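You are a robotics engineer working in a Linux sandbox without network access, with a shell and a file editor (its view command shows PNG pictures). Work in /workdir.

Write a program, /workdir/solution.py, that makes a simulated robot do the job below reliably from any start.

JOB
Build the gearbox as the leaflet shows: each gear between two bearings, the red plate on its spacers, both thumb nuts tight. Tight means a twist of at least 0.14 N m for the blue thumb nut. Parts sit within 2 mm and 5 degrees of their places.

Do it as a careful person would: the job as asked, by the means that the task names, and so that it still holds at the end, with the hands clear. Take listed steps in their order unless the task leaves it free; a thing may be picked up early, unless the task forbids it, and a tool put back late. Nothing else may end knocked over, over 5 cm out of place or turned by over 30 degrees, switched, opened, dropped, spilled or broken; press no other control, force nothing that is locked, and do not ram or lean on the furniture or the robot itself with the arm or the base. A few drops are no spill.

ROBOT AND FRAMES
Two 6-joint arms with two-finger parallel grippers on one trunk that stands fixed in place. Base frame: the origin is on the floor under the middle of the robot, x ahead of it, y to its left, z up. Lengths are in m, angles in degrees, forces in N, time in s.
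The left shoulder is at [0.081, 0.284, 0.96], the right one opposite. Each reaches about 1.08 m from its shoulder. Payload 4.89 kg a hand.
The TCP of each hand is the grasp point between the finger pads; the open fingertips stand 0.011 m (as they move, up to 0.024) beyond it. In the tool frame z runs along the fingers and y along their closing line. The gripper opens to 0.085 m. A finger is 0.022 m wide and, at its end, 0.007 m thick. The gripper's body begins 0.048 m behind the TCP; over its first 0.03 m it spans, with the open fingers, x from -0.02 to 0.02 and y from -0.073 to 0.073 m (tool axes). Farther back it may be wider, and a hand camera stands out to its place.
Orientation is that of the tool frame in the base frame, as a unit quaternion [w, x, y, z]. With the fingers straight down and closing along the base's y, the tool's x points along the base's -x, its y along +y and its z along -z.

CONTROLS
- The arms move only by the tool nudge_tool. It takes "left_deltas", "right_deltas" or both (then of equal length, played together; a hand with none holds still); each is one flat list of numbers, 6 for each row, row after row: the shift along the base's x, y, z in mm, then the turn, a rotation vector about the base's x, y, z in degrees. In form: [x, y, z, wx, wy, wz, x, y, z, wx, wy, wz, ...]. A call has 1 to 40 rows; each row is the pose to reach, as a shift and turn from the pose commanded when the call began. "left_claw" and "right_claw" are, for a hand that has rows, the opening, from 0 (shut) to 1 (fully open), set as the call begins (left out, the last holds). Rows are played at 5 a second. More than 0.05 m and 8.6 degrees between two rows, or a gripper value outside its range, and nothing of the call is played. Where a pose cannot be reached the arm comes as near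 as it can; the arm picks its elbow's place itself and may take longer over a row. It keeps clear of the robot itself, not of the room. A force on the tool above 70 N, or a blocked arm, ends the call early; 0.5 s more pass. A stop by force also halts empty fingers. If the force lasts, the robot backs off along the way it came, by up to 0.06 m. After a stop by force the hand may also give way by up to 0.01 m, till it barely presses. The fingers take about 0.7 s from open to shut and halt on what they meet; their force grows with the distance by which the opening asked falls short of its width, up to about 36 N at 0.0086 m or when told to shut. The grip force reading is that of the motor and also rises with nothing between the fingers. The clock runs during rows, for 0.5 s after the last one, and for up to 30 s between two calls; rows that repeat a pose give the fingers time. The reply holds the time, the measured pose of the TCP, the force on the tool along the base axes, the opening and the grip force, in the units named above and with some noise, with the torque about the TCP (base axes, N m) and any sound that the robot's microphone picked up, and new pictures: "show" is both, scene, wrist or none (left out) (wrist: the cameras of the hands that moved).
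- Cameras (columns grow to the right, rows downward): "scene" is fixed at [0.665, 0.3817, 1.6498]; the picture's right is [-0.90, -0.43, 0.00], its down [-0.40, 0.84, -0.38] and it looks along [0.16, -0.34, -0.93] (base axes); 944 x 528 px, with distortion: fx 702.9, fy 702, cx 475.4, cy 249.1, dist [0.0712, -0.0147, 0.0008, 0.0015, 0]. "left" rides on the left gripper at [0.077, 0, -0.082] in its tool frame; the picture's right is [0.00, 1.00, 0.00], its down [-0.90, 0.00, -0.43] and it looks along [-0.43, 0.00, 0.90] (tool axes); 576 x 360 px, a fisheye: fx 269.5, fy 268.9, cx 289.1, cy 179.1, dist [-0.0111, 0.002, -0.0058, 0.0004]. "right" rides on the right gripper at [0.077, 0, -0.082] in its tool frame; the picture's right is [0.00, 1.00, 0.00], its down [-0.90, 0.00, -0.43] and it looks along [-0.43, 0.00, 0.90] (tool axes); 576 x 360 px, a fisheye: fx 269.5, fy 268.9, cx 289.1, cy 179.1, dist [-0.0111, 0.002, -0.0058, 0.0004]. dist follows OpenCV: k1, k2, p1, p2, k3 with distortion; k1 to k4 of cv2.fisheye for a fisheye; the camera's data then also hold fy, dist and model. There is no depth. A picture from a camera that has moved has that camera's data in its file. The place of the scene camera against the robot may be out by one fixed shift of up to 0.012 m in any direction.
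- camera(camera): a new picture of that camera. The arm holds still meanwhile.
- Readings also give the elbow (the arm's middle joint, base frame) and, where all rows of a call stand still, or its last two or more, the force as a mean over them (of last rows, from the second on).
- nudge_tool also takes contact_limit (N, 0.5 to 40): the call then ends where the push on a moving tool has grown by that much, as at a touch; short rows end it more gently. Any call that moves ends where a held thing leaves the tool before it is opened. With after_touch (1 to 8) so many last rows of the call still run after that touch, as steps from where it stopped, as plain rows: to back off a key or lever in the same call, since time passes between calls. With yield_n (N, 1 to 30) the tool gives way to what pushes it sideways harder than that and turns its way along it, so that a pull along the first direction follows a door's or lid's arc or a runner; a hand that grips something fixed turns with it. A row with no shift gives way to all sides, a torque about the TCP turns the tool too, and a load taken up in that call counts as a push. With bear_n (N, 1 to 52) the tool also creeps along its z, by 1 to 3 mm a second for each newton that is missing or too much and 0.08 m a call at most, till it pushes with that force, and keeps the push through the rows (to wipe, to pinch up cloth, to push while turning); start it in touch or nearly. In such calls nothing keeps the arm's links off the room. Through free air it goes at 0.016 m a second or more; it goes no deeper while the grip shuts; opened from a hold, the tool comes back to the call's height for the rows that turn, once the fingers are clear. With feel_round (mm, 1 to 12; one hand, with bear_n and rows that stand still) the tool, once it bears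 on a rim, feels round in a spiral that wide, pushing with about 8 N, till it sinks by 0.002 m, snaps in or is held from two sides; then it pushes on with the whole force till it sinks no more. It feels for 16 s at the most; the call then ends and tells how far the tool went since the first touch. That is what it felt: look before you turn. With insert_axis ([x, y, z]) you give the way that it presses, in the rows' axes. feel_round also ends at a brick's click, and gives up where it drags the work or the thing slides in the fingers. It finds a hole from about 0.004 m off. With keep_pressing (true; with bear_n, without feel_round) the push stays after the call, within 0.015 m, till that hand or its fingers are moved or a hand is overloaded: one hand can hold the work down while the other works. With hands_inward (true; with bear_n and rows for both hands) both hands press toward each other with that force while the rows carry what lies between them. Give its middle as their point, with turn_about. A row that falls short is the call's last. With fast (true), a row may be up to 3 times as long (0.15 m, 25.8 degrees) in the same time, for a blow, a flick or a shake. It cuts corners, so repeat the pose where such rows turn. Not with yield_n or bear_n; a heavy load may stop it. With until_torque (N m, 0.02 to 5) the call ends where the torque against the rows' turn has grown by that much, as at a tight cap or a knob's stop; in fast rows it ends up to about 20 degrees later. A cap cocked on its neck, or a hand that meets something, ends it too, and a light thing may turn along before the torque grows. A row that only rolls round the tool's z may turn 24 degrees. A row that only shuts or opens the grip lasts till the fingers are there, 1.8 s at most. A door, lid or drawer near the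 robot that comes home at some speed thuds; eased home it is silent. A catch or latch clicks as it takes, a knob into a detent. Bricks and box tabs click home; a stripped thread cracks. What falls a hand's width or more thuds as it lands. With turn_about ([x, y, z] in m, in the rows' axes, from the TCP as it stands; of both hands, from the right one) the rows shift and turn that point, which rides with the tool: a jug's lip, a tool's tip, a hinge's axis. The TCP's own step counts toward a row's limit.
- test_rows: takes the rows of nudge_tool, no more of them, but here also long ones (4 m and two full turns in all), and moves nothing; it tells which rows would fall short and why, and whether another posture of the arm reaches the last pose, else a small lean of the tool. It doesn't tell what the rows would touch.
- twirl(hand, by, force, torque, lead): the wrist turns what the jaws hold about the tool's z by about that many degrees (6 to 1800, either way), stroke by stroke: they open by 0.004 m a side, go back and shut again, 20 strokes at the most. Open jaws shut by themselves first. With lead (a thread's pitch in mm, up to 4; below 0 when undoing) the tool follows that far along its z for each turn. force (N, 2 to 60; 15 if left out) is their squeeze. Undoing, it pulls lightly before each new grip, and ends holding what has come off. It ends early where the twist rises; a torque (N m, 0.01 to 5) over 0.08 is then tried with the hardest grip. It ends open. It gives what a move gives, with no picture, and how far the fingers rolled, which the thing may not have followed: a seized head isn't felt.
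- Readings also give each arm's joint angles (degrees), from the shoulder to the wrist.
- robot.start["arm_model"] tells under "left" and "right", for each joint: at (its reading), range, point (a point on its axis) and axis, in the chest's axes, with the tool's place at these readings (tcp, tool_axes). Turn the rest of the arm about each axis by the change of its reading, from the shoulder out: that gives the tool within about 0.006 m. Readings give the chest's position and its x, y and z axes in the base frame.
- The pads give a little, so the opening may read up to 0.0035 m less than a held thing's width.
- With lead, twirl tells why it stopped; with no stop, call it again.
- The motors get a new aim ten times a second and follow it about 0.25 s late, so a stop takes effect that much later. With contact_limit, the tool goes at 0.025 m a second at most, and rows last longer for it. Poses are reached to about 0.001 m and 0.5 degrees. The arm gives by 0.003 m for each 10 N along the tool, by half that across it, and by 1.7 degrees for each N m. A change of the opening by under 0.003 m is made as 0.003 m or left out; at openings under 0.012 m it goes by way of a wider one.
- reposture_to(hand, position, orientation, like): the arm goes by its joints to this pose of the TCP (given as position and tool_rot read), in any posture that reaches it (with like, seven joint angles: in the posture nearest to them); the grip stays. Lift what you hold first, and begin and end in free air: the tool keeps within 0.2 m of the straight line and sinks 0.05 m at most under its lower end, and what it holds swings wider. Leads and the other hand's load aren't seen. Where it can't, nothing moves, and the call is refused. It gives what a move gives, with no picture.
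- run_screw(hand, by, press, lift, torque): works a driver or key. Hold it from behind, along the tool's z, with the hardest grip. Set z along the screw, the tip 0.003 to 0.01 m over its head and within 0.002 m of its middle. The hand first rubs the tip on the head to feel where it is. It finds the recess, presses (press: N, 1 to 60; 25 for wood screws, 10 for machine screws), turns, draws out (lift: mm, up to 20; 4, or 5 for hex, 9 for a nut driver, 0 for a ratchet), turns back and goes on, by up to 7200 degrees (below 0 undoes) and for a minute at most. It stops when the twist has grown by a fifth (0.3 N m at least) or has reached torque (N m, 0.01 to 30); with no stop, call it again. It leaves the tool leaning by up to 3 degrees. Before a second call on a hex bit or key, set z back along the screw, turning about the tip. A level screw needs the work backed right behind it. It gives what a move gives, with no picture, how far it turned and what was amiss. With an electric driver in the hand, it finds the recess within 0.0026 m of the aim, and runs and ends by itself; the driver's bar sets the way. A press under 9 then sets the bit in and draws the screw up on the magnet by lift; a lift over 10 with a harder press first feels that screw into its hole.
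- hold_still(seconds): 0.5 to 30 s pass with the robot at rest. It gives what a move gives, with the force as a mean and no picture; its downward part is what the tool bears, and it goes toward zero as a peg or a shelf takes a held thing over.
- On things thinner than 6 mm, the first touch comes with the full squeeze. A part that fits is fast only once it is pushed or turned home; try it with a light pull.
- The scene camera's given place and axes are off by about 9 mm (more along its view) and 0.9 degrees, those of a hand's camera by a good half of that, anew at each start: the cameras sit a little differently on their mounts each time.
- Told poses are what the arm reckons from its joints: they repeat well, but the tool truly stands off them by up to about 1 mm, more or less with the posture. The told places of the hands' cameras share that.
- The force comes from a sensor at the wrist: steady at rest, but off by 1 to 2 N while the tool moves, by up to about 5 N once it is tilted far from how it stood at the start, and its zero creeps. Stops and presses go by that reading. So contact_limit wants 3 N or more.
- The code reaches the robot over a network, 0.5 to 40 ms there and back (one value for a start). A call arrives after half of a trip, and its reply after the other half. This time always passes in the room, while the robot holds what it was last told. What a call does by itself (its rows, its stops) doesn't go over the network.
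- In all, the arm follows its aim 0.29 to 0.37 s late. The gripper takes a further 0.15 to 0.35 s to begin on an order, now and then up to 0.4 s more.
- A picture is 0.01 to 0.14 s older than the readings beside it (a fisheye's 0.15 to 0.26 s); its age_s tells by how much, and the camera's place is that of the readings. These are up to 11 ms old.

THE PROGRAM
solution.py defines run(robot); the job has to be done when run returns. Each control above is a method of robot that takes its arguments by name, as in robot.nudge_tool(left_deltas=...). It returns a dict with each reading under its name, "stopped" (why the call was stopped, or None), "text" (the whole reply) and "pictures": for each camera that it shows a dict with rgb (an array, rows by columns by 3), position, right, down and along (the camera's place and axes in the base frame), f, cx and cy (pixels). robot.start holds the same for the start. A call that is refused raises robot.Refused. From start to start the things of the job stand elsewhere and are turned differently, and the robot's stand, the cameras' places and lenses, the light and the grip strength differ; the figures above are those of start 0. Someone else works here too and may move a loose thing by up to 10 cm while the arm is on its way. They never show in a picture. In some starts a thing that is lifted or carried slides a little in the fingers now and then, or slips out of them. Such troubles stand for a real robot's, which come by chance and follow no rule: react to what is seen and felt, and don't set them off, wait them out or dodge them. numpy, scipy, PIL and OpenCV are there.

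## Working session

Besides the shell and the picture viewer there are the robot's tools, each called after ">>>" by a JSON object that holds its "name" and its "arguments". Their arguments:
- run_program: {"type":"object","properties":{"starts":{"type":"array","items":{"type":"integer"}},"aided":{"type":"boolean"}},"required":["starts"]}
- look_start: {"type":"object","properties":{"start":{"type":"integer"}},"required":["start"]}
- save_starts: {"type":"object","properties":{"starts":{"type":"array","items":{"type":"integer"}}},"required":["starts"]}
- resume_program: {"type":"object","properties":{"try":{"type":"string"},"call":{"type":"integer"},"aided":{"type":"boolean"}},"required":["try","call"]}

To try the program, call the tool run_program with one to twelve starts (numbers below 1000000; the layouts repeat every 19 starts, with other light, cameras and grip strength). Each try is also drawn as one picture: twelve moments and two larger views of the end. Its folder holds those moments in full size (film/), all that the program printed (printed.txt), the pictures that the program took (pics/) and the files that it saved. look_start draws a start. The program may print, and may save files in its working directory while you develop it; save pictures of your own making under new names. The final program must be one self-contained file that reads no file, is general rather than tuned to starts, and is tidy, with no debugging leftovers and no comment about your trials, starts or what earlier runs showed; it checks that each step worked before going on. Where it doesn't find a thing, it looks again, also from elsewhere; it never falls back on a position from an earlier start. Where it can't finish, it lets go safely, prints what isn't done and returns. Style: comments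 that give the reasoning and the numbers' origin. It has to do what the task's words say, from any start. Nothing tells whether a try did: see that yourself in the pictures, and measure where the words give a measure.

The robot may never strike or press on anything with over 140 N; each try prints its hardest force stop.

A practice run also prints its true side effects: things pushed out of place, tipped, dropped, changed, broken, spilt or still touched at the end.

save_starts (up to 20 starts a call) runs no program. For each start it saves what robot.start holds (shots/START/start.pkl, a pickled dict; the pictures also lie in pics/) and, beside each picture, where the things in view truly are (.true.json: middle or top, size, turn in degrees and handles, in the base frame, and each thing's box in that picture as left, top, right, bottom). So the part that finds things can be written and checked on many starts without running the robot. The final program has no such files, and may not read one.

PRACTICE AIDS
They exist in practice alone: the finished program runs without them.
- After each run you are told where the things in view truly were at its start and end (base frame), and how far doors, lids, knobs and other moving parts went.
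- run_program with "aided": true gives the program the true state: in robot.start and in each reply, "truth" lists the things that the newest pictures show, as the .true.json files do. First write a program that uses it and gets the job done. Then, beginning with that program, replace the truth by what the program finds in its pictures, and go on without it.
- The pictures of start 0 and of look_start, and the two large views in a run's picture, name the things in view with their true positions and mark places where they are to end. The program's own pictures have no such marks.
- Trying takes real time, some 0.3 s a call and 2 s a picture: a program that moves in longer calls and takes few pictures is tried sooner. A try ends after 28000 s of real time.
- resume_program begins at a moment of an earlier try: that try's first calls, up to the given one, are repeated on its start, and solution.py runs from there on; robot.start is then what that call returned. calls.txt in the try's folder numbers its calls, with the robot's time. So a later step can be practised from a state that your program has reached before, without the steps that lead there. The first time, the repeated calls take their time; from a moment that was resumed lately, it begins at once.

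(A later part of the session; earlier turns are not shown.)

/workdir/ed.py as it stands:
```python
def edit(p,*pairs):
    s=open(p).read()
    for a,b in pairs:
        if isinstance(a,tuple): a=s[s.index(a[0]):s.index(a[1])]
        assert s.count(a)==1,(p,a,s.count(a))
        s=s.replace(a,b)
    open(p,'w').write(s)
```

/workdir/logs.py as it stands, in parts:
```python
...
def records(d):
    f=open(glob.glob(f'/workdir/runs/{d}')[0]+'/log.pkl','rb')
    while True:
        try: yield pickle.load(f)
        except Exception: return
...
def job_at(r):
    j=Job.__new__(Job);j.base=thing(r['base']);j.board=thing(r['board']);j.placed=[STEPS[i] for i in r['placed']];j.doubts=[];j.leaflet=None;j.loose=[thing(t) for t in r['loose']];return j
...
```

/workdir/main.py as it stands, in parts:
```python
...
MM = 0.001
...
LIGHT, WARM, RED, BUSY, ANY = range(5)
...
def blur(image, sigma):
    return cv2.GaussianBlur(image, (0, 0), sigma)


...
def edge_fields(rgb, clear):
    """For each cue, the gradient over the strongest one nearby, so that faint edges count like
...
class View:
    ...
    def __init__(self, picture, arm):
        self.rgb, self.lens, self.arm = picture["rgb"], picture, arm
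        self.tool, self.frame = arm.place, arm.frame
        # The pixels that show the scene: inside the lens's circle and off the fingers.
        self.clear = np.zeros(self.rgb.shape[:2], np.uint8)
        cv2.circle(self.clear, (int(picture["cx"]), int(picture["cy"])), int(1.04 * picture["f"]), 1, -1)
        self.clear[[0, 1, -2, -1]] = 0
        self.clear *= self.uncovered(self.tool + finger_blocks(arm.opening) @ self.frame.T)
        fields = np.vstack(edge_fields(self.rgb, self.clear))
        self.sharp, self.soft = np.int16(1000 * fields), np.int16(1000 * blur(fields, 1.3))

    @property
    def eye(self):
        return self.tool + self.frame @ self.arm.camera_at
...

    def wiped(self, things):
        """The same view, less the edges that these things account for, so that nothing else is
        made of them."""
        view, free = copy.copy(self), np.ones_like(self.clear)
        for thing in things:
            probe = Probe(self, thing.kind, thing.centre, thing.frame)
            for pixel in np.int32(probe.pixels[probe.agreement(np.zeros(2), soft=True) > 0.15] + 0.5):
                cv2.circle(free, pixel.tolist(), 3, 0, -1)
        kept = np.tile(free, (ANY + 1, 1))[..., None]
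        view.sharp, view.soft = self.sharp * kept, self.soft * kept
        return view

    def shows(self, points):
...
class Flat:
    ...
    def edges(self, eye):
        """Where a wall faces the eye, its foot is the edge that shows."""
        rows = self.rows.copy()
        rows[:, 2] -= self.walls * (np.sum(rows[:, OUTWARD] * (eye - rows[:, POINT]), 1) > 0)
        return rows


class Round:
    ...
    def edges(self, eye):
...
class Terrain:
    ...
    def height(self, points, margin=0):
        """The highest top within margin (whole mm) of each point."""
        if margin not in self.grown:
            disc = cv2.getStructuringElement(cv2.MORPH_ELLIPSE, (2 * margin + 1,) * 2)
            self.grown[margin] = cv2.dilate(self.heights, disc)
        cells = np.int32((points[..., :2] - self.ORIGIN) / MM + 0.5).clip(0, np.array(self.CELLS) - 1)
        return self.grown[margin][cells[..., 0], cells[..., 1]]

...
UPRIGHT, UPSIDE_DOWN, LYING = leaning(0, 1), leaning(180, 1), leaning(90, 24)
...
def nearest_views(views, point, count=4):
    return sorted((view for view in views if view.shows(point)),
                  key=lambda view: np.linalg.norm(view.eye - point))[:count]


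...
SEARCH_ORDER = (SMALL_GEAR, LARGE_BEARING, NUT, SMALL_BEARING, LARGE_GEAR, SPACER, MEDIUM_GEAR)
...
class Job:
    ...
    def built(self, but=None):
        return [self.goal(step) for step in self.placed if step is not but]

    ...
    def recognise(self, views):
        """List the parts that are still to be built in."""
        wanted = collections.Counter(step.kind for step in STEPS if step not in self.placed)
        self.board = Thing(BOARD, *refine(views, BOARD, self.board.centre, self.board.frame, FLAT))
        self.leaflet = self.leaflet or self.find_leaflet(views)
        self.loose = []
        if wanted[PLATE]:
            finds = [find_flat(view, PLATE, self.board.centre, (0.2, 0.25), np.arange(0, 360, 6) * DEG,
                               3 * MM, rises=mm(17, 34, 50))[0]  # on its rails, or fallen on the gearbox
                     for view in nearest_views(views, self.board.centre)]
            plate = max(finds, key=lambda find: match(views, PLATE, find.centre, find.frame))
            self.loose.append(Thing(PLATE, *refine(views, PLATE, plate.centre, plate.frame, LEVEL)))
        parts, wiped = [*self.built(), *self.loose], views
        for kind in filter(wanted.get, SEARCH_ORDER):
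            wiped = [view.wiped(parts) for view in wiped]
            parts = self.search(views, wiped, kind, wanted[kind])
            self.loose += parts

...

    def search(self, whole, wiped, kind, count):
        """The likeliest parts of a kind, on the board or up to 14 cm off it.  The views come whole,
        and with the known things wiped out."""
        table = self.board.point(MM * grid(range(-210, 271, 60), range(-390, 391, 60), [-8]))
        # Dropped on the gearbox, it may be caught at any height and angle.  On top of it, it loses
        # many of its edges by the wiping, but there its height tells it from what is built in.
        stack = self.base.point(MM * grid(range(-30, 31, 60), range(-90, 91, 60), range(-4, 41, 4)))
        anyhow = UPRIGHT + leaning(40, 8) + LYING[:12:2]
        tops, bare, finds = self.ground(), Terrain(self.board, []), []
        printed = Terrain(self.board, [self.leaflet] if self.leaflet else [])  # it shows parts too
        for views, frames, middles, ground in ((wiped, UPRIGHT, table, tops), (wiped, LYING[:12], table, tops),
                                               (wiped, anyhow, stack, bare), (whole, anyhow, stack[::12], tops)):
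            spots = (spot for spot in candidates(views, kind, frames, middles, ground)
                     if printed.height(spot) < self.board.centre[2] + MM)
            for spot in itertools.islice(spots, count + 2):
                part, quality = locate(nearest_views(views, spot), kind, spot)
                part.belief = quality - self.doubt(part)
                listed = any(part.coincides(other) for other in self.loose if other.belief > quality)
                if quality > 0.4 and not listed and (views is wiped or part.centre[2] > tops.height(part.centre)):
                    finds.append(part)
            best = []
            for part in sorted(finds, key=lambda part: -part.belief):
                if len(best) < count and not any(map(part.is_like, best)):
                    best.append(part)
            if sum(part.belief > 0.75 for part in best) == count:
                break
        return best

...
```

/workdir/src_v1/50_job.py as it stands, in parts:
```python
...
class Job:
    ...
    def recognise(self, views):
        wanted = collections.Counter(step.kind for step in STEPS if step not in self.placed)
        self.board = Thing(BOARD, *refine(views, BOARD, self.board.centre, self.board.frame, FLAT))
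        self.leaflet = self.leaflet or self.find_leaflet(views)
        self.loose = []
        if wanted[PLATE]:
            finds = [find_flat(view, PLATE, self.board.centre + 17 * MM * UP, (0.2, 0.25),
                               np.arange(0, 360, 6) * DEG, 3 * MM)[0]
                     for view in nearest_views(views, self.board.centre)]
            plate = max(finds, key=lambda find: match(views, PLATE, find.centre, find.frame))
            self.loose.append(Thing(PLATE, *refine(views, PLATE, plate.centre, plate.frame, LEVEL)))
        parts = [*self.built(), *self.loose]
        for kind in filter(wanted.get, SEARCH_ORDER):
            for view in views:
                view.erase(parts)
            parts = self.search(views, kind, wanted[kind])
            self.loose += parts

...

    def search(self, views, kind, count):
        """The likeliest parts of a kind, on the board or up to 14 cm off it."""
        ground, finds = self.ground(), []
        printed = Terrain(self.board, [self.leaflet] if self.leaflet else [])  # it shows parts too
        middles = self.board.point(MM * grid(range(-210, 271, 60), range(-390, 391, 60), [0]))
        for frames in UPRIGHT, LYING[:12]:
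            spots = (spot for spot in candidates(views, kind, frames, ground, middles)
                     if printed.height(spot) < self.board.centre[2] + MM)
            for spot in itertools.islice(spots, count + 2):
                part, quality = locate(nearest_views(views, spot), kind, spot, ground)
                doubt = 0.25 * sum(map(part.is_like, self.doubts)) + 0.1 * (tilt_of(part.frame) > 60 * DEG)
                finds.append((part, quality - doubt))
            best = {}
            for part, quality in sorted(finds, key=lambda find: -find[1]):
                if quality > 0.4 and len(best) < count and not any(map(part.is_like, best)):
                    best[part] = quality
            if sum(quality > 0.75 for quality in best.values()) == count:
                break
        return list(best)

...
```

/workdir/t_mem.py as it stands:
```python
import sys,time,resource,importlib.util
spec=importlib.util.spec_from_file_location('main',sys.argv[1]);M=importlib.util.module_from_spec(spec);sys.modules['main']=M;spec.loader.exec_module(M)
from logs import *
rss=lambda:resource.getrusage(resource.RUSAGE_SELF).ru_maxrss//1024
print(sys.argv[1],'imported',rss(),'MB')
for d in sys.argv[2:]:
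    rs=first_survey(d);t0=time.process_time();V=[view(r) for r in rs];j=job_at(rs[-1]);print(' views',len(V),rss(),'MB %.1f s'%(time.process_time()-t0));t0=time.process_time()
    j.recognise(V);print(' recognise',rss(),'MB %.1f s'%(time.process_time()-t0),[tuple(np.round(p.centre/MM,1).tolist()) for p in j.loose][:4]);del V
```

```bash
cd /workdir; export OMP_NUM_THREADS=1 OPENBLAS_NUM_THREADS=1; rm -rf src_v3c; cp -r src src_v3c; cat ed.py; python - <<'EOF'
from ed import edit
edit('src/10_view.py',
('''        fields = np.vstack(edge_fields(self.rgb, self.clear))
        self.sharp, self.soft = np.int16(1000 * fields), np.int16(1000 * blur(fields, 1.3))

    @property
''','''        self.sharp, self.soft = self._edges()

    def _edges(self):
        """The cues' fields, one under the other, sharp and blurred; in thousandths, to save memory."""
        fields = np.vstack(edge_fields(self.rgb, self.clear))
        return np.int16(1000 * fields), np.int16(1000 * blur(fields, 1.3))

    @property
'''),
('''    def wiped(self, things):
        """The same view, less the edges that these things account for, so that nothing else is
        made of them."""
        view, free = copy.copy(self), np.ones_like(self.clear)
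''','''    def wipe(self, things):
        """Take out the edges that these things account for, so that nothing else is made of them."""
        free = np.ones_like(self.clear)
'''),
('''        kept = np.tile(free, (ANY + 1, 1))[..., None]
        view.sharp, view.soft = self.sharp * kept, self.soft * kept
        return view
''','''        for field in self.sharp, self.soft:
            field *= np.tile(free, (ANY + 1, 1))[..., None]

    def unwiped(self):
        """The same view with all its edges."""
        view = copy.copy(self)
        view.sharp, view.soft = self._edges()
        return view
'''))
edit('src/50_job.py',
('''        parts, wiped = [*self.built(), *self.loose], views
        for kind in filter(wanted.get, SEARCH_ORDER):
            wiped = [view.wiped(parts) for view in wiped]
            parts = self.search(views, wiped, kind, wanted[kind])
''','''        parts = [*self.built(), *self.loose]
        for kind in filter(wanted.get, SEARCH_ORDER):
            for view in views:
                view.wipe(parts)
            parts = self.search(views, kind, wanted[kind])
'''),
('''    def search(self, whole, wiped, kind, count):
        """The likeliest parts of a kind, on the board or up to 14 cm off it.  The views come whole,
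        and with the known things wiped out."""
''','''    def search(self, views, kind, count):
        """The likeliest parts of a kind, on the board or up to 14 cm off it, in views from which the
        known things have been wiped."""
'''),
('''        for views, frames, middles, ground in ((wiped, UPRIGHT, table, tops), (wiped, LYING[:12], table, tops),
                                               (wiped, anyhow, stack, bare), (whole, anyhow, stack[::12], tops)):
''','''        for frames, middles, ground, on_top in ((UPRIGHT, table, tops, False), (LYING[:12], table, tops, False),
                                                (anyhow, stack, bare, False), (anyhow, stack[::12], tops, True)):
            if on_top:
                views = [view.unwiped() for view in nearest_views(views, self.base.centre, 8)]
'''),
('''(views is wiped or part.centre[2] > tops.height(part.centre))''','''(not on_top or part.centre[2] > tops.height(part.centre))'''))
EOF
./build.sh; awk 'length>118' main.py; diff good/v3.py main.py; python t_mem.py main.py 049_start66; cat t_reg.py
```

```text
def edit(p,*pairs):
    s=open(p).read()
    for a,b in pairs:
        if isinstance(a,tuple): a=s[s.index(a[0]):s.index(a[1])]
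        assert s.count(a)==1,(p,a,s.count(a))
        s=s.replace(a,b)
    open(p,'w').write(s)
189a190,193
>         self.sharp, self.soft = self._edges()
> 
>     def _edges(self):
>         """The cues' fields, one under the other, sharp and blurred; in thousandths, to save memory."""
191c195
<         self.sharp, self.soft = np.int16(1000 * fields), np.int16(1000 * blur(fields, 1.3))
---
>         return np.int16(1000 * fields), np.int16(1000 * blur(fields, 1.3))
221,224c225,227
<     def wiped(self, things):
<         """The same view, less the edges that these things account for, so that nothing else is
<         made of them."""
<         view, free = copy.copy(self), np.ones_like(self.clear)
---
>     def wipe(self, things):
>         """Take out the edges that these things account for, so that nothing else is made of them."""
>         free = np.ones_like(self.clear)
229,230c232,238
<         kept = np.tile(free, (ANY + 1, 1))[..., None]
<         view.sharp, view.soft = self.sharp * kept, self.soft * kept
---
>         for field in self.sharp, self.soft:
>             field *= np.tile(free, (ANY + 1, 1))[..., None]
> 
>     def unwiped(self):
>         """The same view with all its edges."""
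>         view = copy.copy(self)
>         view.sharp, view.soft = self._edges()
1225c1233
<         parts, wiped = [*self.built(), *self.loose], views
---
>         parts = [*self.built(), *self.loose]
1227,1228c1235,1237
<             wiped = [view.wiped(parts) for view in wiped]
<             parts = self.search(views, wiped, kind, wanted[kind])
---
>             for view in views:
>                 view.wipe(parts)
>             parts = self.search(views, kind, wanted[kind])
1242,1244c1251,1253
<     def search(self, whole, wiped, kind, count):
<         """The likeliest parts of a kind, on the board or up to 14 cm off it.  The views come whole,
<         and with the known things wiped out."""
---
>     def search(self, views, kind, count):
>         """The likeliest parts of a kind, on the board or up to 14 cm off it, in views from which the
>         known things have been wiped."""
1252,1253c1261,1264
<         for views, frames, middles, ground in ((wiped, UPRIGHT, table, tops), (wiped, LYING[:12], table, tops),
<                                                (wiped, anyhow, stack, bare), (whole, anyhow, stack[::12], tops)):
---
>         for frames, middles, ground, on_top in ((UPRIGHT, table, tops, False), (LYING[:12], table, tops, False),
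>                                                 (anyhow, stack, bare, False), (anyhow, stack[::12], tops, True)):
>             if on_top:
>                 views = [view.unwiped() for view in nearest_views(views, self.base.centre, 8)]
1260c1271
<                 if quality > 0.4 and not listed and (views is wiped or part.centre[2] > tops.height(part.centre)):
---
>                 if quality > 0.4 and not listed and (not on_top or part.centre[2] > tops.height(part.centre)):
main.py imported 91 MB
 views 12 245 MB 0.4 s
 recognise 246 MB 24.5 s [(705.5, -49.6, 764.9), (861.1, 173.5, 765.5), (790.1, -274.5, 752.0), (790.0, -204.4, 752.3)]
from logs import *
import time
def show(d,rs):
    t0=time.time();V=[view(r) for r in rs];j=job_at(rs[-1]);j.recognise(V);T=truth_of(rs);out=[]
    for p in j.loose:
        t=min((t for t in T if 'board' not in t['name'] and 'base' not in t['name']),key=lambda t:np.linalg.norm(t['centre']-p.centre));e=np.linalg.norm(t['centre']-p.centre)/MM
        ok=e<7 and (p.kind.name.split()[-1] in t['name'])
        out.append('%s %.2f%s'%(''.join(w[0] for w in p.kind.name.split()),p.belief,'' if ok else ' FALSE(%s %.0f)'%(t['name'],e)))
    print(d,' '.join(out),'%.0fs'%(time.time()-t0),flush=True)
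R=[r for r in records('049_start68') if r['tag']=='survey' and 335<r['n']<=348];show('68',R)
for k in 65,66,67,69,70,71,72,73: show(k,first_survey('049_start%d'%k))
```

```bash
cd /workdir; export OMP_NUM_THREADS=1 OPENBLAS_NUM_THREADS=1; cat > t_same.py <<'EOF'
import sys,time,resource,importlib.util,itertools
spec=importlib.util.spec_from_file_location('main',sys.argv[1]);M=importlib.util.module_from_spec(spec);sys.modules['main']=M;spec.loader.exec_module(M)
from logs import *
for d in sys.argv[2:]:
    G=[list(g) for k,g in itertools.groupby(records(d),key=lambda r:r['tag']=='survey') if k]
    for rs in [g[-12:] for g in G if len(g[-1]['placed'])>=11][-2:]:
        V=[view(r) for r in rs];j=job_at(rs[-1]);j.recognise(V)
        print(d,rs[-1]['n'],[(p.kind.name,*np.round(p.centre/MM,1).tolist(),round(float(p.belief),2)) for p in j.loose],flush=True);del V
EOF
D="042_start64 042_start62 047_start64 049_start67 049_start70"; time timeout 200 python t_same.py good/v3.py $D > a.txt; timeout 200 python t_same.py main.py $D > b.txt; cat b.txt; diff a.txt b.txt && echo SAME
```

```text
042_start64 524 [('thumb nut', 827.4, 45.7, 799.8, 0.74)]
042_start64 547 [('thumb nut', 827.2, 44.9, 800.7, 0.77)]
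042_start62 1061 [('red plate', 704.1, -49.6, 765.3, 1.0), ('thumb nut', 908.2, -89.7, 756.9, 1.01), ('thumb nut', 907.8, -9.7, 757.3, 0.97)]
042_start62 1088 [('red plate', 791.2, -50.0, 770.9, 1.0), ('thumb nut', 908.1, -89.6, 757.1, 1.0), ('thumb nut', 907.3, -9.3, 757.9, 0.98)]
047_start64 13 [('thumb nut', 825.2, 45.6, 800.1, 0.75)]
049_start67 332 [('thumb nut', 911.9, -23.9, 754.7, 1.02), ('thumb nut', 894.3, 26.9, 755.7, 1.01)]
049_start67 377 [('thumb nut', 883.9, 6.8, 757.1, 1.0)]
049_start70 315 [('thumb nut', 908.4, 59.8, 756.5, 1.05), ('thumb nut', 841.4, 53.4, 801.4, 0.87)]
049_start70 346 [('thumb nut', 908.0, 59.9, 756.0, 1.04), ('thumb nut', 829.0, 42.4, 801.3, 0.82)]
2c2
< 042_start64 547 [('thumb nut', 827.3, 44.9, 800.6, 0.76)]
---
> 042_start64 547 [('thumb nut', 827.2, 44.9, 800.7, 0.77)]
real	1m57.803s
user	1m56.813s
sys	0m0.653s
```

```bash
cd /workdir; cp main.py solution.py && cp main.py good/v4.py && python -c "import ast;ast.parse(open('solution.py').read())"; rm -f a.txt b.txt; cmp main.py solution.py && echo ok
```

```text
ok
```

>>> {"name": "run_program", "arguments": {"starts": [86,87,88,89,90,91,92,93,94,95,96,97]}}

```text
start 86: the program ran to its end; ended at 1228 s after 361 calls; force stops 0; side effects: none; picture: runs/051_start86/film.png
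truly, at the start (base frame, m): small sealed bearing middle [0.79, 0.225, 0.752], turned -90.0 degrees; small sealed bearing middle [0.796, 0.147, 0.752], turned -118.0 degrees; small gear middle [0.875, 0.225, 0.767], turned -90.0 degrees; small sealed bearing middle [0.713, 0.207, 0.752], turned -23.0 degrees; small sealed bearing middle [0.715, 0.16, 0.752], turned -90.0 degrees; medium gear middle [0.877, 0.172, 0.764], turned -77.0 degrees; large sealed bearing middle [0.79, -0.155, 0.752], turned -90.0 degrees; large sealed bearing middle [0.79, -0.225, 0.752], turned -90.0 degrees; large gear middle [0.875, -0.17, 0.767], turned -90.0 degrees; gearbox top plate middle [0.705, 0.0, 0.76], turned -90.0 degrees; spacer sleeve middle [0.905, 0.118, 0.762], turned -32.0 degrees; spacer sleeve middle [0.65, -0.054, 0.762], turned 34.0 degrees; blue thumb nut middle [0.894, 0.026, 0.755], turned -72.0 degrees; blue thumb nut middle [0.911, -0.025, 0.755], turned 139.0 degrees; gearbox kit board middle [0.79, 0.0, 0.751], turned -90.0 degrees; gearbox base plate middle [0.825, 0.0, 0.777], turned -90.0 degrees
truly, at the end (base frame, m): small sealed bearing middle [0.826, 0.046, 0.786], turned 179.0 degrees; small gear middle [0.825, 0.046, 0.773], turned 110.0 degrees; small sealed bearing middle [0.824, 0.012, 0.786], turned -104.0 degrees; medium gear middle [0.825, 0.012, 0.773], turned -89.0 degrees; large sealed bearing middle [0.824, -0.034, 0.786], turned -1.0 degrees; large gear middle [0.824, -0.034, 0.773], turned -151.0 degrees; gearbox top plate middle [0.824, 0.0, 0.789], turned -91.0 degrees; spacer sleeve middle [0.825, 0.075, 0.77], turned -109.0 degrees; spacer sleeve middle [0.822, -0.076, 0.77], turned 103.0 degrees; blue thumb nut middle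 [0.822, -0.076, 0.8], turned -148.0 degrees; blue thumb nut middle [0.826, 0.076, 0.8], turned 173.0 degrees
trouble: the left arm was stopped: stopped in row 12 (left hand): the held thing left the tool; the commanded pose is now the measured one
trouble: the large gear slid in the fingers
the gearbox is built

start 87: the program ran to its end; ended at 1272 s after 362 calls; force stops 0; side effects: none; picture: runs/051_start87/film.png
truly, at the start (base frame, m): small sealed bearing middle [0.84, 0.275, 0.752], turned -90.0 degrees; small sealed bearing middle [0.84, 0.21, 0.752], turned -90.0 degrees; small gear middle [0.916, 0.257, 0.764], turned 171.0 degrees; small sealed bearing middle [0.765, 0.275, 0.752], turned -90.0 degrees; small sealed bearing middle [0.765, 0.21, 0.752], turned -90.0 degrees; medium gear middle [0.925, 0.205, 0.767], turned -90.0 degrees; large sealed bearing middle [0.84, -0.105, 0.752], turned -90.0 degrees; large sealed bearing middle [0.84, -0.175, 0.752], turned -90.0 degrees; large gear middle [0.925, -0.12, 0.767], turned -90.0 degrees; gearbox top plate middle [0.755, 0.05, 0.76], turned -90.0 degrees; spacer sleeve middle [0.756, -0.074, 0.762], turned -150.0 degrees; spacer sleeve middle [0.702, -0.244, 0.754], turned -48.0 degrees; blue thumb nut middle [0.941, 0.104, 0.755], turned 106.0 degrees; blue thumb nut middle [0.958, 0.01, 0.755], turned -90.0 degrees; gearbox kit board middle [0.84, 0.05, 0.751], turned -90.0 degrees; gearbox base plate middle [0.875, 0.05, 0.777], turned -90.0 degrees
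truly, at the end (base frame, m): small sealed bearing middle [0.875, 0.097, 0.786], turned -170.0 degrees; small gear middle [0.875, 0.097, 0.773], turned 52.0 degrees; small sealed bearing middle [0.874, 0.065, 0.786], turned -170.0 degrees; medium gear middle [0.874, 0.064, 0.773], turned -150.0 degrees; large sealed bearing middle [0.875, 0.019, 0.786], turned -13.0 degrees; large gear middle [0.875, 0.019, 0.773], turned -19.0 degrees; gearbox top plate middle [0.875, 0.052, 0.789], turned -90.0 degrees; spacer sleeve middle [0.875, 0.127, 0.77], turned -100.0 degrees; blue thumb nut middle [0.875, -0.025, 0.8], turned 131.0 degrees; blue thumb nut middle [0.875, 0.127, 0.8], turned 167.0 degrees
trouble: the fingers did not close on the large bearing
trouble: the thumb nut slid in the fingers
the gearbox is built

start 88: the program ran to its end; ended at 1184 s after 320 calls; force stops 0; side effects: none; picture: runs/051_start88/film.png
truly, at the start (base frame, m): small sealed bearing middle [0.796, 0.216, 0.752], turned -36.0 degrees; small sealed bearing middle [0.79, 0.16, 0.752], turned -90.0 degrees; small gear middle [0.89, 0.208, 0.764], turned 99.0 degrees; small sealed bearing middle [0.714, 0.208, 0.752], turned 8.0 degrees; small sealed bearing middle [0.696, 0.164, 0.752], turned -70.0 degrees; medium gear middle [0.875, 0.155, 0.767], turned -90.0 degrees; large sealed bearing middle [0.79, -0.155, 0.752], turned -90.0 degrees; large sealed bearing middle [0.79, -0.225, 0.752], turned -90.0 degrees; large gear middle [0.875, -0.17, 0.767], turned -90.0 degrees; gearbox top plate middle [0.705, 0.0, 0.76], turned -90.0 degrees; spacer sleeve middle [0.953, -0.056, 0.754], turned 30.0 degrees; spacer sleeve middle [0.717, -0.293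, 0.754], turned 131.0 degrees; blue thumb nut middle [0.927, 0.045, 0.755], turned 17.0 degrees; blue thumb nut middle [0.909, -0.053, 0.755], turned -3.0 degrees; gearbox kit board middle [0.79, 0.0, 0.751], turned -90.0 degrees; gearbox base plate middle [0.825, 0.0, 0.777], turned -90.0 degrees
truly, at the end (base frame, m): small sealed bearing middle [0.825, 0.046, 0.786], turned -117.0 degrees; small gear middle [0.825, 0.046, 0.773], turned 58.0 degrees; small sealed bearing middle [0.825, 0.013, 0.786], turned -72.0 degrees; medium gear middle [0.825, 0.013, 0.773], turned 159.0 degrees; large sealed bearing middle [0.824, -0.033, 0.786], turned -1.0 degrees; large gear middle [0.824, -0.033, 0.773], turned -11.0 degrees; gearbox top plate middle [0.825, 0.0, 0.789], turned -91.0 degrees; spacer sleeve middle [0.826, 0.077, 0.77], turned 110.0 degrees; blue thumb nut middle [0.824, -0.076, 0.8], turned -86.0 degrees; blue thumb nut middle [0.825, 0.076, 0.8], turned 24.0 degrees
trouble: the fingers did not close on the large bearing
the gearbox is built

start 89: the program ran to its end; ended at 1097 s after 286 calls; force stops 0; side effects: none; picture: runs/051_start89/film.png
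truly, at the start (base frame, m): small sealed bearing middle [0.79, 0.325, 0.752], turned -90.0 degrees; small sealed bearing middle [0.79, 0.26, 0.752], turned -90.0 degrees; small gear middle [0.894, 0.341, 0.764], turned 124.0 degrees; small sealed bearing middle [0.715, 0.325, 0.752], turned -90.0 degrees; small sealed bearing middle [0.715, 0.26, 0.752], turned -90.0 degrees; medium gear middle [0.882, 0.272, 0.764], turned 56.0 degrees; large sealed bearing middle [0.804, -0.074, 0.752], turned -4.0 degrees; large sealed bearing middle [0.79, -0.125, 0.752], turned -90.0 degrees; large gear middle [0.875, -0.07, 0.767], turned -90.0 degrees; gearbox top plate middle [0.705, 0.1, 0.76], turned -90.0 degrees; spacer sleeve middle [0.747, -0.093, 0.762], turned -69.0 degrees; spacer sleeve middle [0.904, -0.019, 0.762], turned -24.0 degrees; blue thumb nut middle [0.893, 0.157, 0.755], turned -173.0 degrees; blue thumb nut middle [0.908, 0.06, 0.755], turned -90.0 degrees
truly, at the end (base frame, m): small sealed bearing middle [0.825, 0.113, 0.786], turned -180.0 degrees; small gear middle [0.825, 0.147, 0.773], turned 5.0 degrees; small sealed bearing middle [0.825, 0.147, 0.786], turned -180.0 degrees; medium gear middle [0.825, 0.113, 0.773], turned -83.0 degrees; large sealed bearing middle [0.825, 0.068, 0.786], turned -10.0 degrees; large gear middle [0.824, 0.068, 0.773], turned -9.0 degrees; gearbox top plate middle [0.825, 0.1, 0.789], turned -90.0 degrees; spacer sleeve middle [0.825, 0.025, 0.77], turned -128.0 degrees; blue thumb nut middle [0.825, 0.024, 0.8], turned 97.0 degrees; blue thumb nut middle [0.825, 0.176, 0.8], turned -180.0 degrees
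the gearbox is built

start 90: the program ran to its end; ended at 1251 s after 354 calls; force stops 0; side effects: none; picture: runs/051_start90/film.png
truly, at the start (base frame, m): small sealed bearing middle [0.84, 0.275, 0.752], turned -90.0 degrees; small sealed bearing middle [0.84, 0.21, 0.752], turned -90.0 degrees; small gear middle [0.925, 0.275, 0.767], turned -90.0 degrees; small sealed bearing middle [0.765, 0.275, 0.752], turned -90.0 degrees; small sealed bearing middle [0.765, 0.21, 0.752], turned -90.0 degrees; medium gear middle [0.925, 0.205, 0.767], turned -90.0 degrees; large sealed bearing middle [0.84, -0.105, 0.752], turned -90.0 degrees; large sealed bearing middle [0.84, -0.163, 0.752], turned -148.0 degrees; large gear middle [0.925, -0.12, 0.767], turned -90.0 degrees; gearbox top plate middle [0.755, 0.05, 0.76], turned -90.0 degrees; spacer sleeve middle [0.938, -0.211, 0.762], turned 136.0 degrees; spacer sleeve middle [0.972, -0.058, 0.762], turned 6.0 degrees; blue thumb nut middle [0.958, 0.09, 0.755], turned -90.0 degrees; blue thumb nut middle [0.958, 0.01, 0.755], turned -90.0 degrees; gearbox kit board middle [0.84, 0.05, 0.751], turned -90.0 degrees; gearbox base plate middle [0.875, 0.05, 0.777], turned -90.0 degrees
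truly, at the end (base frame, m): small sealed bearing middle [0.875, 0.096, 0.786], turned -170.0 degrees; small gear middle [0.875, 0.096, 0.773], turned 180.0 degrees; small sealed bearing middle [0.875, 0.063, 0.786], turned -169.0 degrees; medium gear middle [0.875, 0.063, 0.773], turned -170.0 degrees; large sealed bearing middle [0.875, 0.017, 0.786], turned -20.0 degrees; large gear middle [0.876, 0.018, 0.773], turned -19.0 degrees; gearbox top plate middle [0.875, 0.05, 0.789], turned -90.0 degrees; spacer sleeve middle [0.875, -0.026, 0.77], turned -137.0 degrees; spacer sleeve middle [0.875, 0.126, 0.77], turned 25.0 degrees; blue thumb nut middle [0.875, -0.026, 0.8], turned -74.0 degrees; blue thumb nut middle [0.875, 0.126, 0.8], turned 142.0 degrees
trouble: the thumb nut slid in the fingers
the gearbox is built

start 91: the program ran to its end; ended at 1259 s after 345 calls; force stops 0; side effects: none; picture: runs/051_start91/film.png
truly, at the start (base frame, m): small sealed bearing middle [0.805, 0.335, 0.752], turned 29.0 degrees; small sealed bearing middle [0.794, 0.278, 0.752], turned -104.0 degrees; small gear middle [0.875, 0.325, 0.767], turned -90.0 degrees; small sealed bearing middle [0.715, 0.325, 0.752], turned -90.0 degrees; small sealed bearing middle [0.715, 0.26, 0.752], turned -90.0 degrees; medium gear middle [0.875, 0.255, 0.767], turned -90.0 degrees; large sealed bearing middle [0.79, -0.055, 0.752], turned -90.0 degrees; large sealed bearing middle [0.79, -0.125, 0.752], turned -90.0 degrees; large gear middle [0.908, -0.074, 0.764], turned 7.0 degrees; gearbox top plate middle [0.705, 0.1, 0.76], turned -90.0 degrees; spacer sleeve middle [0.626, -0.111, 0.754], turned -49.0 degrees; spacer sleeve middle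 [0.659, -0.026, 0.762], turned -34.0 degrees; blue thumb nut middle [0.908, 0.14, 0.755], turned -90.0 degrees; blue thumb nut middle [0.908, 0.06, 0.755], turned -90.0 degrees; gearbox kit board middle [0.79, 0.1, 0.751], turned -90.0 degrees; gearbox base plate middle [0.825, 0.1, 0.777], turned -90.0 degrees
truly, at the end (base frame, m): small sealed bearing middle [0.825, 0.146, 0.786], turned -62.0 degrees; small gear middle [0.825, 0.146, 0.773], turned 179.0 degrees; small sealed bearing middle [0.825, 0.113, 0.786], turned -179.0 degrees; medium gear middle [0.825, 0.114, 0.773], turned -180.0 degrees; large sealed bearing middle [0.824, 0.068, 0.786], turned -11.0 degrees; large gear middle [0.824, 0.068, 0.773], turned 86.0 degrees; gearbox top plate middle [0.824, 0.1, 0.789], turned -91.0 degrees; spacer sleeve middle [0.824, 0.025, 0.77], turned -107.0 degrees; spacer sleeve middle [0.825, 0.176, 0.77], turned -94.0 degrees; blue thumb nut middle [0.824, 0.024, 0.8], turned -71.0 degrees; blue thumb nut middle [0.825, 0.176, 0.8], turned -36.0 degrees
trouble: the fingers did not close on the large bearing
trouble: the thumb nut slid in the fingers
the gearbox is built

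start 92: the program ran to its end; ended at 1178 s after 334 calls; force stops 0; side effects: none; picture: runs/051_start92/film.png
truly, at the start (base frame, m): small sealed bearing middle [0.79, 0.225, 0.752], turned -90.0 degrees; small sealed bearing middle [0.79, 0.16, 0.752], turned -90.0 degrees; small gear middle [0.875, 0.225, 0.767], turned -90.0 degrees; small sealed bearing middle [0.715, 0.225, 0.752], turned -90.0 degrees; small sealed bearing middle [0.735, 0.149, 0.752], turned 156.0 degrees; medium gear middle [0.859, 0.162, 0.764], turned 1.0 degrees; large sealed bearing middle [0.79, -0.155, 0.752], turned -90.0 degrees; large sealed bearing middle [0.773, -0.215, 0.752], turned 17.0 degrees; large gear middle [0.875, -0.17, 0.767], turned -90.0 degrees; gearbox top plate middle [0.705, 0.0, 0.76], turned -90.0 degrees; spacer sleeve middle [0.927, -0.077, 0.762], turned 173.0 degrees; spacer sleeve middle [0.866, -0.231, 0.762], turned -178.0 degrees; blue thumb nut middle [0.908, 0.04, 0.755], turned -90.0 degrees; blue thumb nut middle [0.908, -0.04, 0.755], turned -90.0 degrees
truly, at the end (base frame, m): small sealed bearing middle [0.824, 0.013, 0.786], turned -179.0 degrees; small gear middle [0.824, 0.046, 0.773], turned -179.0 degrees; small sealed bearing middle [0.824, 0.045, 0.786], turned -169.0 degrees; medium gear middle [0.824, 0.012, 0.773], turned -69.0 degrees; large sealed bearing middle [0.824, -0.033, 0.786], turned 97.0 degrees; large gear middle [0.824, -0.033, 0.773], turned -19.0 degrees; gearbox top plate middle [0.824, -0.001, 0.789], turned -90.0 degrees; spacer sleeve middle [0.823, 0.075, 0.77], turned -113.0 degrees; spacer sleeve middle [0.825, -0.076, 0.77], turned -87.0 degrees; blue thumb nut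 middle [0.824, -0.076, 0.8], turned 178.0 degrees; blue thumb nut middle [0.824, 0.076, 0.8], turned -175.0 degrees
trouble: the thumb nut slid in the fingers
the gearbox is built

start 93: the program ran to its end; ended at 1079 s after 294 calls; force stops 0; side effects: none; picture: runs/051_start93/film.png
truly, at the start (base frame, m): small sealed bearing middle [0.79, 0.125, 0.752], turned -90.0 degrees; small sealed bearing middle [0.777, 0.061, 0.752], turned -123.0 degrees; small gear middle [0.875, 0.125, 0.767], turned -90.0 degrees; small sealed bearing middle [0.715, 0.125, 0.752], turned -90.0 degrees; small sealed bearing middle [0.73, 0.042, 0.752], turned -150.0 degrees; medium gear middle [0.876, 0.036, 0.764], turned 125.0 degrees; large sealed bearing middle [0.787, -0.268, 0.752], turned -152.0 degrees; large sealed bearing middle [0.79, -0.325, 0.752], turned -90.0 degrees; large gear middle [0.875, -0.27, 0.767], turned -90.0 degrees; gearbox top plate middle [0.705, -0.1, 0.76], turned -90.0 degrees; spacer sleeve middle [0.66, -0.282, 0.762], turned 104.0 degrees; spacer sleeve middle [0.704, -0.22, 0.762], turned -39.0 degrees; blue thumb nut middle [0.901, -0.043, 0.755], turned 51.0 degrees; blue thumb nut middle [0.908, -0.14, 0.755], turned -90.0 degrees
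truly, at the end (base frame, m): small sealed bearing middle [0.834, -0.056, 0.786], turned -175.0 degrees; small gear middle [0.834, -0.056, 0.773], turned -174.0 degrees; small sealed bearing middle [0.831, -0.088, 0.786], turned -95.0 degrees; medium gear middle [0.831, -0.088, 0.773], turned 150.0 degrees; large sealed bearing middle [0.828, -0.134, 0.786], turned -5.0 degrees; large gear middle [0.828, -0.133, 0.773], turned -5.0 degrees; gearbox top plate middle [0.83, -0.101, 0.789], turned -95.0 degrees; spacer sleeve middle [0.823, -0.177, 0.77], turned -167.0 degrees; spacer sleeve middle [0.837, -0.025, 0.77], turned 33.0 degrees; blue thumb nut middle [0.837, -0.025, 0.8], turned 62.0 degrees; blue thumb nut middle [0.823, -0.177, 0.8], turned -64.0 degrees
the gearbox is built

start 94: the program ran to its end; ended at 1191 s after 314 calls; force stops 0; side effects: none; picture: runs/051_start94/film.png
truly, at the start (base frame, m): small sealed bearing middle [0.79, 0.275, 0.752], turned -90.0 degrees; small sealed bearing middle [0.79, 0.223, 0.752], turned 54.0 degrees; small gear middle [0.897, 0.302, 0.761], turned -31.0 degrees; small sealed bearing middle [0.715, 0.275, 0.752], turned -90.0 degrees; small sealed bearing middle [0.715, 0.21, 0.752], turned -90.0 degrees; medium gear middle [0.875, 0.205, 0.767], turned -90.0 degrees; large sealed bearing middle [0.79, -0.105, 0.752], turned -90.0 degrees; large sealed bearing middle [0.79, -0.175, 0.752], turned -90.0 degrees; large gear middle [0.897, -0.132, 0.764], turned -170.0 degrees; gearbox top plate middle [0.705, 0.05, 0.76], turned -90.0 degrees; spacer sleeve middle [0.653, -0.082, 0.762], turned 165.0 degrees; spacer sleeve middle [0.912, -0.061, 0.762], turned -135.0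 degrees; blue thumb nut middle [0.908, 0.09, 0.755], turned -90.0 degrees; blue thumb nut middle [0.895, 0.026, 0.755], turned -87.0 degrees; gearbox kit board middle [0.79, 0.05, 0.751], turned -90.0 degrees; gearbox base plate middle [0.825, 0.05, 0.777], turned -90.0 degrees
truly, at the end (base frame, m): small sealed bearing middle [0.825, 0.096, 0.786], turned -37.0 degrees; small gear middle [0.825, 0.096, 0.773], turned -33.0 degrees; small sealed bearing middle [0.824, 0.063, 0.786], turned -170.0 degrees; medium gear middle [0.824, 0.063, 0.773], turned -170.0 degrees; large sealed bearing middle [0.825, 0.018, 0.786], turned -10.0 degrees; large gear middle [0.825, 0.018, 0.773], turned -66.0 degrees; gearbox top plate middle [0.825, 0.05, 0.789], turned -90.0 degrees; spacer sleeve middle [0.825, -0.025, 0.77], turned 102.0 degrees; spacer sleeve middle [0.825, 0.127, 0.77], turned -66.0 degrees; blue thumb nut middle [0.825, -0.025, 0.8], turned 171.0 degrees; blue thumb nut middle [0.825, 0.127, 0.8], turned -16.0 degrees
trouble: the fingers did not close on the large bearing
the gearbox is built

start 95: the program ran to its end; ended at 1158 s after 327 calls; force stops 0; side effects: none; picture: runs/051_start95/film.png
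truly, at the start (base frame, m): small sealed bearing middle [0.84, 0.275, 0.752], turned -90.0 degrees; small sealed bearing middle [0.84, 0.21, 0.752], turned -90.0 degrees; small gear middle [0.912, 0.285, 0.764], turned 131.0 degrees; small sealed bearing middle [0.765, 0.275, 0.752], turned -90.0 degrees; small sealed bearing middle [0.772, 0.213, 0.752], turned -100.0 degrees; medium gear middle [0.925, 0.205, 0.767], turned -90.0 degrees; large sealed bearing middle [0.857, -0.085, 0.752], turned 77.0 degrees; large sealed bearing middle [0.84, -0.175, 0.752], turned -90.0 degrees; large gear middle [0.925, -0.12, 0.767], turned -90.0 degrees; gearbox top plate middle [0.755, 0.05, 0.76], turned -90.0 degrees; spacer sleeve middle [0.75, -0.077, 0.762], turned 57.0 degrees; spacer sleeve middle [0.68, -0.15, 0.754], turned 163.0 degrees; blue thumb nut middle [0.958, 0.09, 0.755], turned -90.0 degrees; blue thumb nut middle [0.958, 0.01, 0.755], turned -90.0 degrees
truly, at the end (base frame, m): small sealed bearing middle [0.877, 0.096, 0.786], turned -170.0 degrees; small gear middle [0.876, 0.096, 0.773], turned 59.0 degrees; small sealed bearing middle [0.876, 0.062, 0.786], turned 179.0 degrees; medium gear middle [0.876, 0.062, 0.773], turned -171.0 degrees; large sealed bearing middle [0.876, 0.017, 0.786], turned 2.0 degrees; large gear middle [0.875, 0.017, 0.773], turned -19.0 degrees; gearbox top plate middle [0.876, 0.05, 0.789], turned -91.0 degrees; spacer sleeve middle [0.877, 0.126, 0.77], turned -4.0 degrees; spacer sleeve middle [0.875, -0.027, 0.77], turned -111.0 degrees; blue thumb nut middle [0.874, -0.026, 0.8], turned -176.0 degrees; blue thumb nut middle [0.877, 0.126, 0.8], turned -179.0 degrees
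trouble: the fingers did not close on the large bearing
the gearbox is built

start 96: the program ran to its end; ended at 1010 s after 295 calls; force stops 0; side effects: none; picture: runs/051_start96/film.png
truly, at the start (base frame, m): small sealed bearing middle [0.778, 0.236, 0.752], turned -44.0 degrees; small sealed bearing middle [0.79, 0.16, 0.752], turned -90.0 degrees; small gear middle [0.875, 0.225, 0.767], turned -90.0 degrees; small sealed bearing middle [0.718, 0.243, 0.752], turned -177.0 degrees; small sealed bearing middle [0.715, 0.16, 0.752], turned -90.0 degrees; medium gear middle [0.875, 0.155, 0.767], turned -90.0 degrees; large sealed bearing middle [0.79, -0.155, 0.752], turned -90.0 degrees; large sealed bearing middle [0.79, -0.225, 0.752], turned -90.0 degrees; large gear middle [0.875, -0.17, 0.767], turned -90.0 degrees; gearbox top plate middle [0.705, 0.0, 0.76], turned -90.0 degrees; spacer sleeve middle [0.708, -0.12, 0.762], turned -55.0 degrees; spacer sleeve middle [0.645, -0.245, 0.762], turned -128.0 degrees; blue thumb nut middle [0.908, 0.04, 0.755], turned -90.0 degrees; blue thumb nut middle [0.903, -0.029, 0.755], turned -57.0 degrees
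truly, at the end (base frame, m): small sealed bearing middle [0.825, 0.046, 0.786], turned -134.0 degrees; small gear middle [0.825, 0.045, 0.773], turned 179.0 degrees; small sealed bearing middle [0.824, 0.013, 0.786], turned 94.0 degrees; medium gear middle [0.824, 0.013, 0.773], turned -170.0 degrees; large sealed bearing middle [0.824, -0.033, 0.786], turned -1.0 degrees; large gear middle [0.824, -0.033, 0.773], turned -12.0 degrees; gearbox top plate middle [0.825, 0.0, 0.789], turned -91.0 degrees; spacer sleeve middle [0.823, -0.077, 0.77], turned -17.0 degrees; blue thumb nut middle [0.823, -0.076, 0.8], turned 162.0 degrees; blue thumb nut middle [0.826, 0.076, 0.8], turned -24.0 degrees
the gearbox is built

start 97: the program ran to its end; ended at 1401 s after 410 calls; force stops 0; side effects: none; picture: runs/051_start97/film.png
truly, at the start (base frame, m): small sealed bearing middle [0.82, 0.259, 0.752], turned 2.0 degrees; small sealed bearing middle [0.84, 0.21, 0.752], turned -90.0 degrees; small gear middle [0.925, 0.275, 0.767], turned -90.0 degrees; small sealed bearing middle [0.781, 0.27, 0.752], turned 22.0 degrees; small sealed bearing middle [0.765, 0.21, 0.752], turned -90.0 degrees; medium gear middle [0.931, 0.192, 0.764], turned 156.0 degrees; large sealed bearing middle [0.832, -0.122, 0.752], turned -157.0 degrees; large sealed bearing middle [0.84, -0.175, 0.752], turned -90.0 degrees; large gear middle [0.925, -0.12, 0.767], turned -90.0 degrees; gearbox top plate middle [0.755, 0.05, 0.76], turned -90.0 degrees; spacer sleeve middle [1.002, -0.014, 0.754], turned -11.0 degrees; spacer sleeve middle [0.883, -0.182, 0.762], turned 43.0 degrees; blue thumb nut middle [0.958, 0.09, 0.755], turned -90.0 degrees; blue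 thumb nut middle [0.958, 0.01, 0.755], turned -90.0 degrees; gearbox kit board middle [0.84, 0.05, 0.751], turned -90.0 degrees; gearbox base plate middle [0.875, 0.05, 0.777], turned -90.0 degrees
truly, at the end (base frame, m): small sealed bearing middle [0.876, 0.097, 0.786], turned -170.0 degrees; small gear middle [0.875, 0.097, 0.773], turned 85.0 degrees; small sealed bearing middle [0.875, 0.064, 0.786], turned -170.0 degrees; medium gear middle [0.875, 0.064, 0.773], turned 115.0 degrees; large sealed bearing middle [0.875, 0.019, 0.786], turned -21.0 degrees; large gear middle [0.874, 0.019, 0.773], turned -152.0 degrees; gearbox top plate middle [0.875, 0.052, 0.789], turned -91.0 degrees; spacer sleeve middle [0.876, 0.127, 0.77], turned 47.0 degrees; spacer sleeve middle [0.874, -0.025, 0.77], turned 122.0 degrees; blue thumb nut middle [0.874, -0.025, 0.8], turned 174.0 degrees; blue thumb nut middle [0.876, 0.127, 0.8], turned -7.0 degrees
trouble: the left arm was stopped: stopped in row 13 (left hand): the held thing left the tool; the commanded pose is now the measured one
trouble: the large gear slid in the fingers
trouble: the left arm was stopped: stopped in row 8 (left hand): the held thing left the tool; the commanded pose is now the measured one
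the gearbox is built
```

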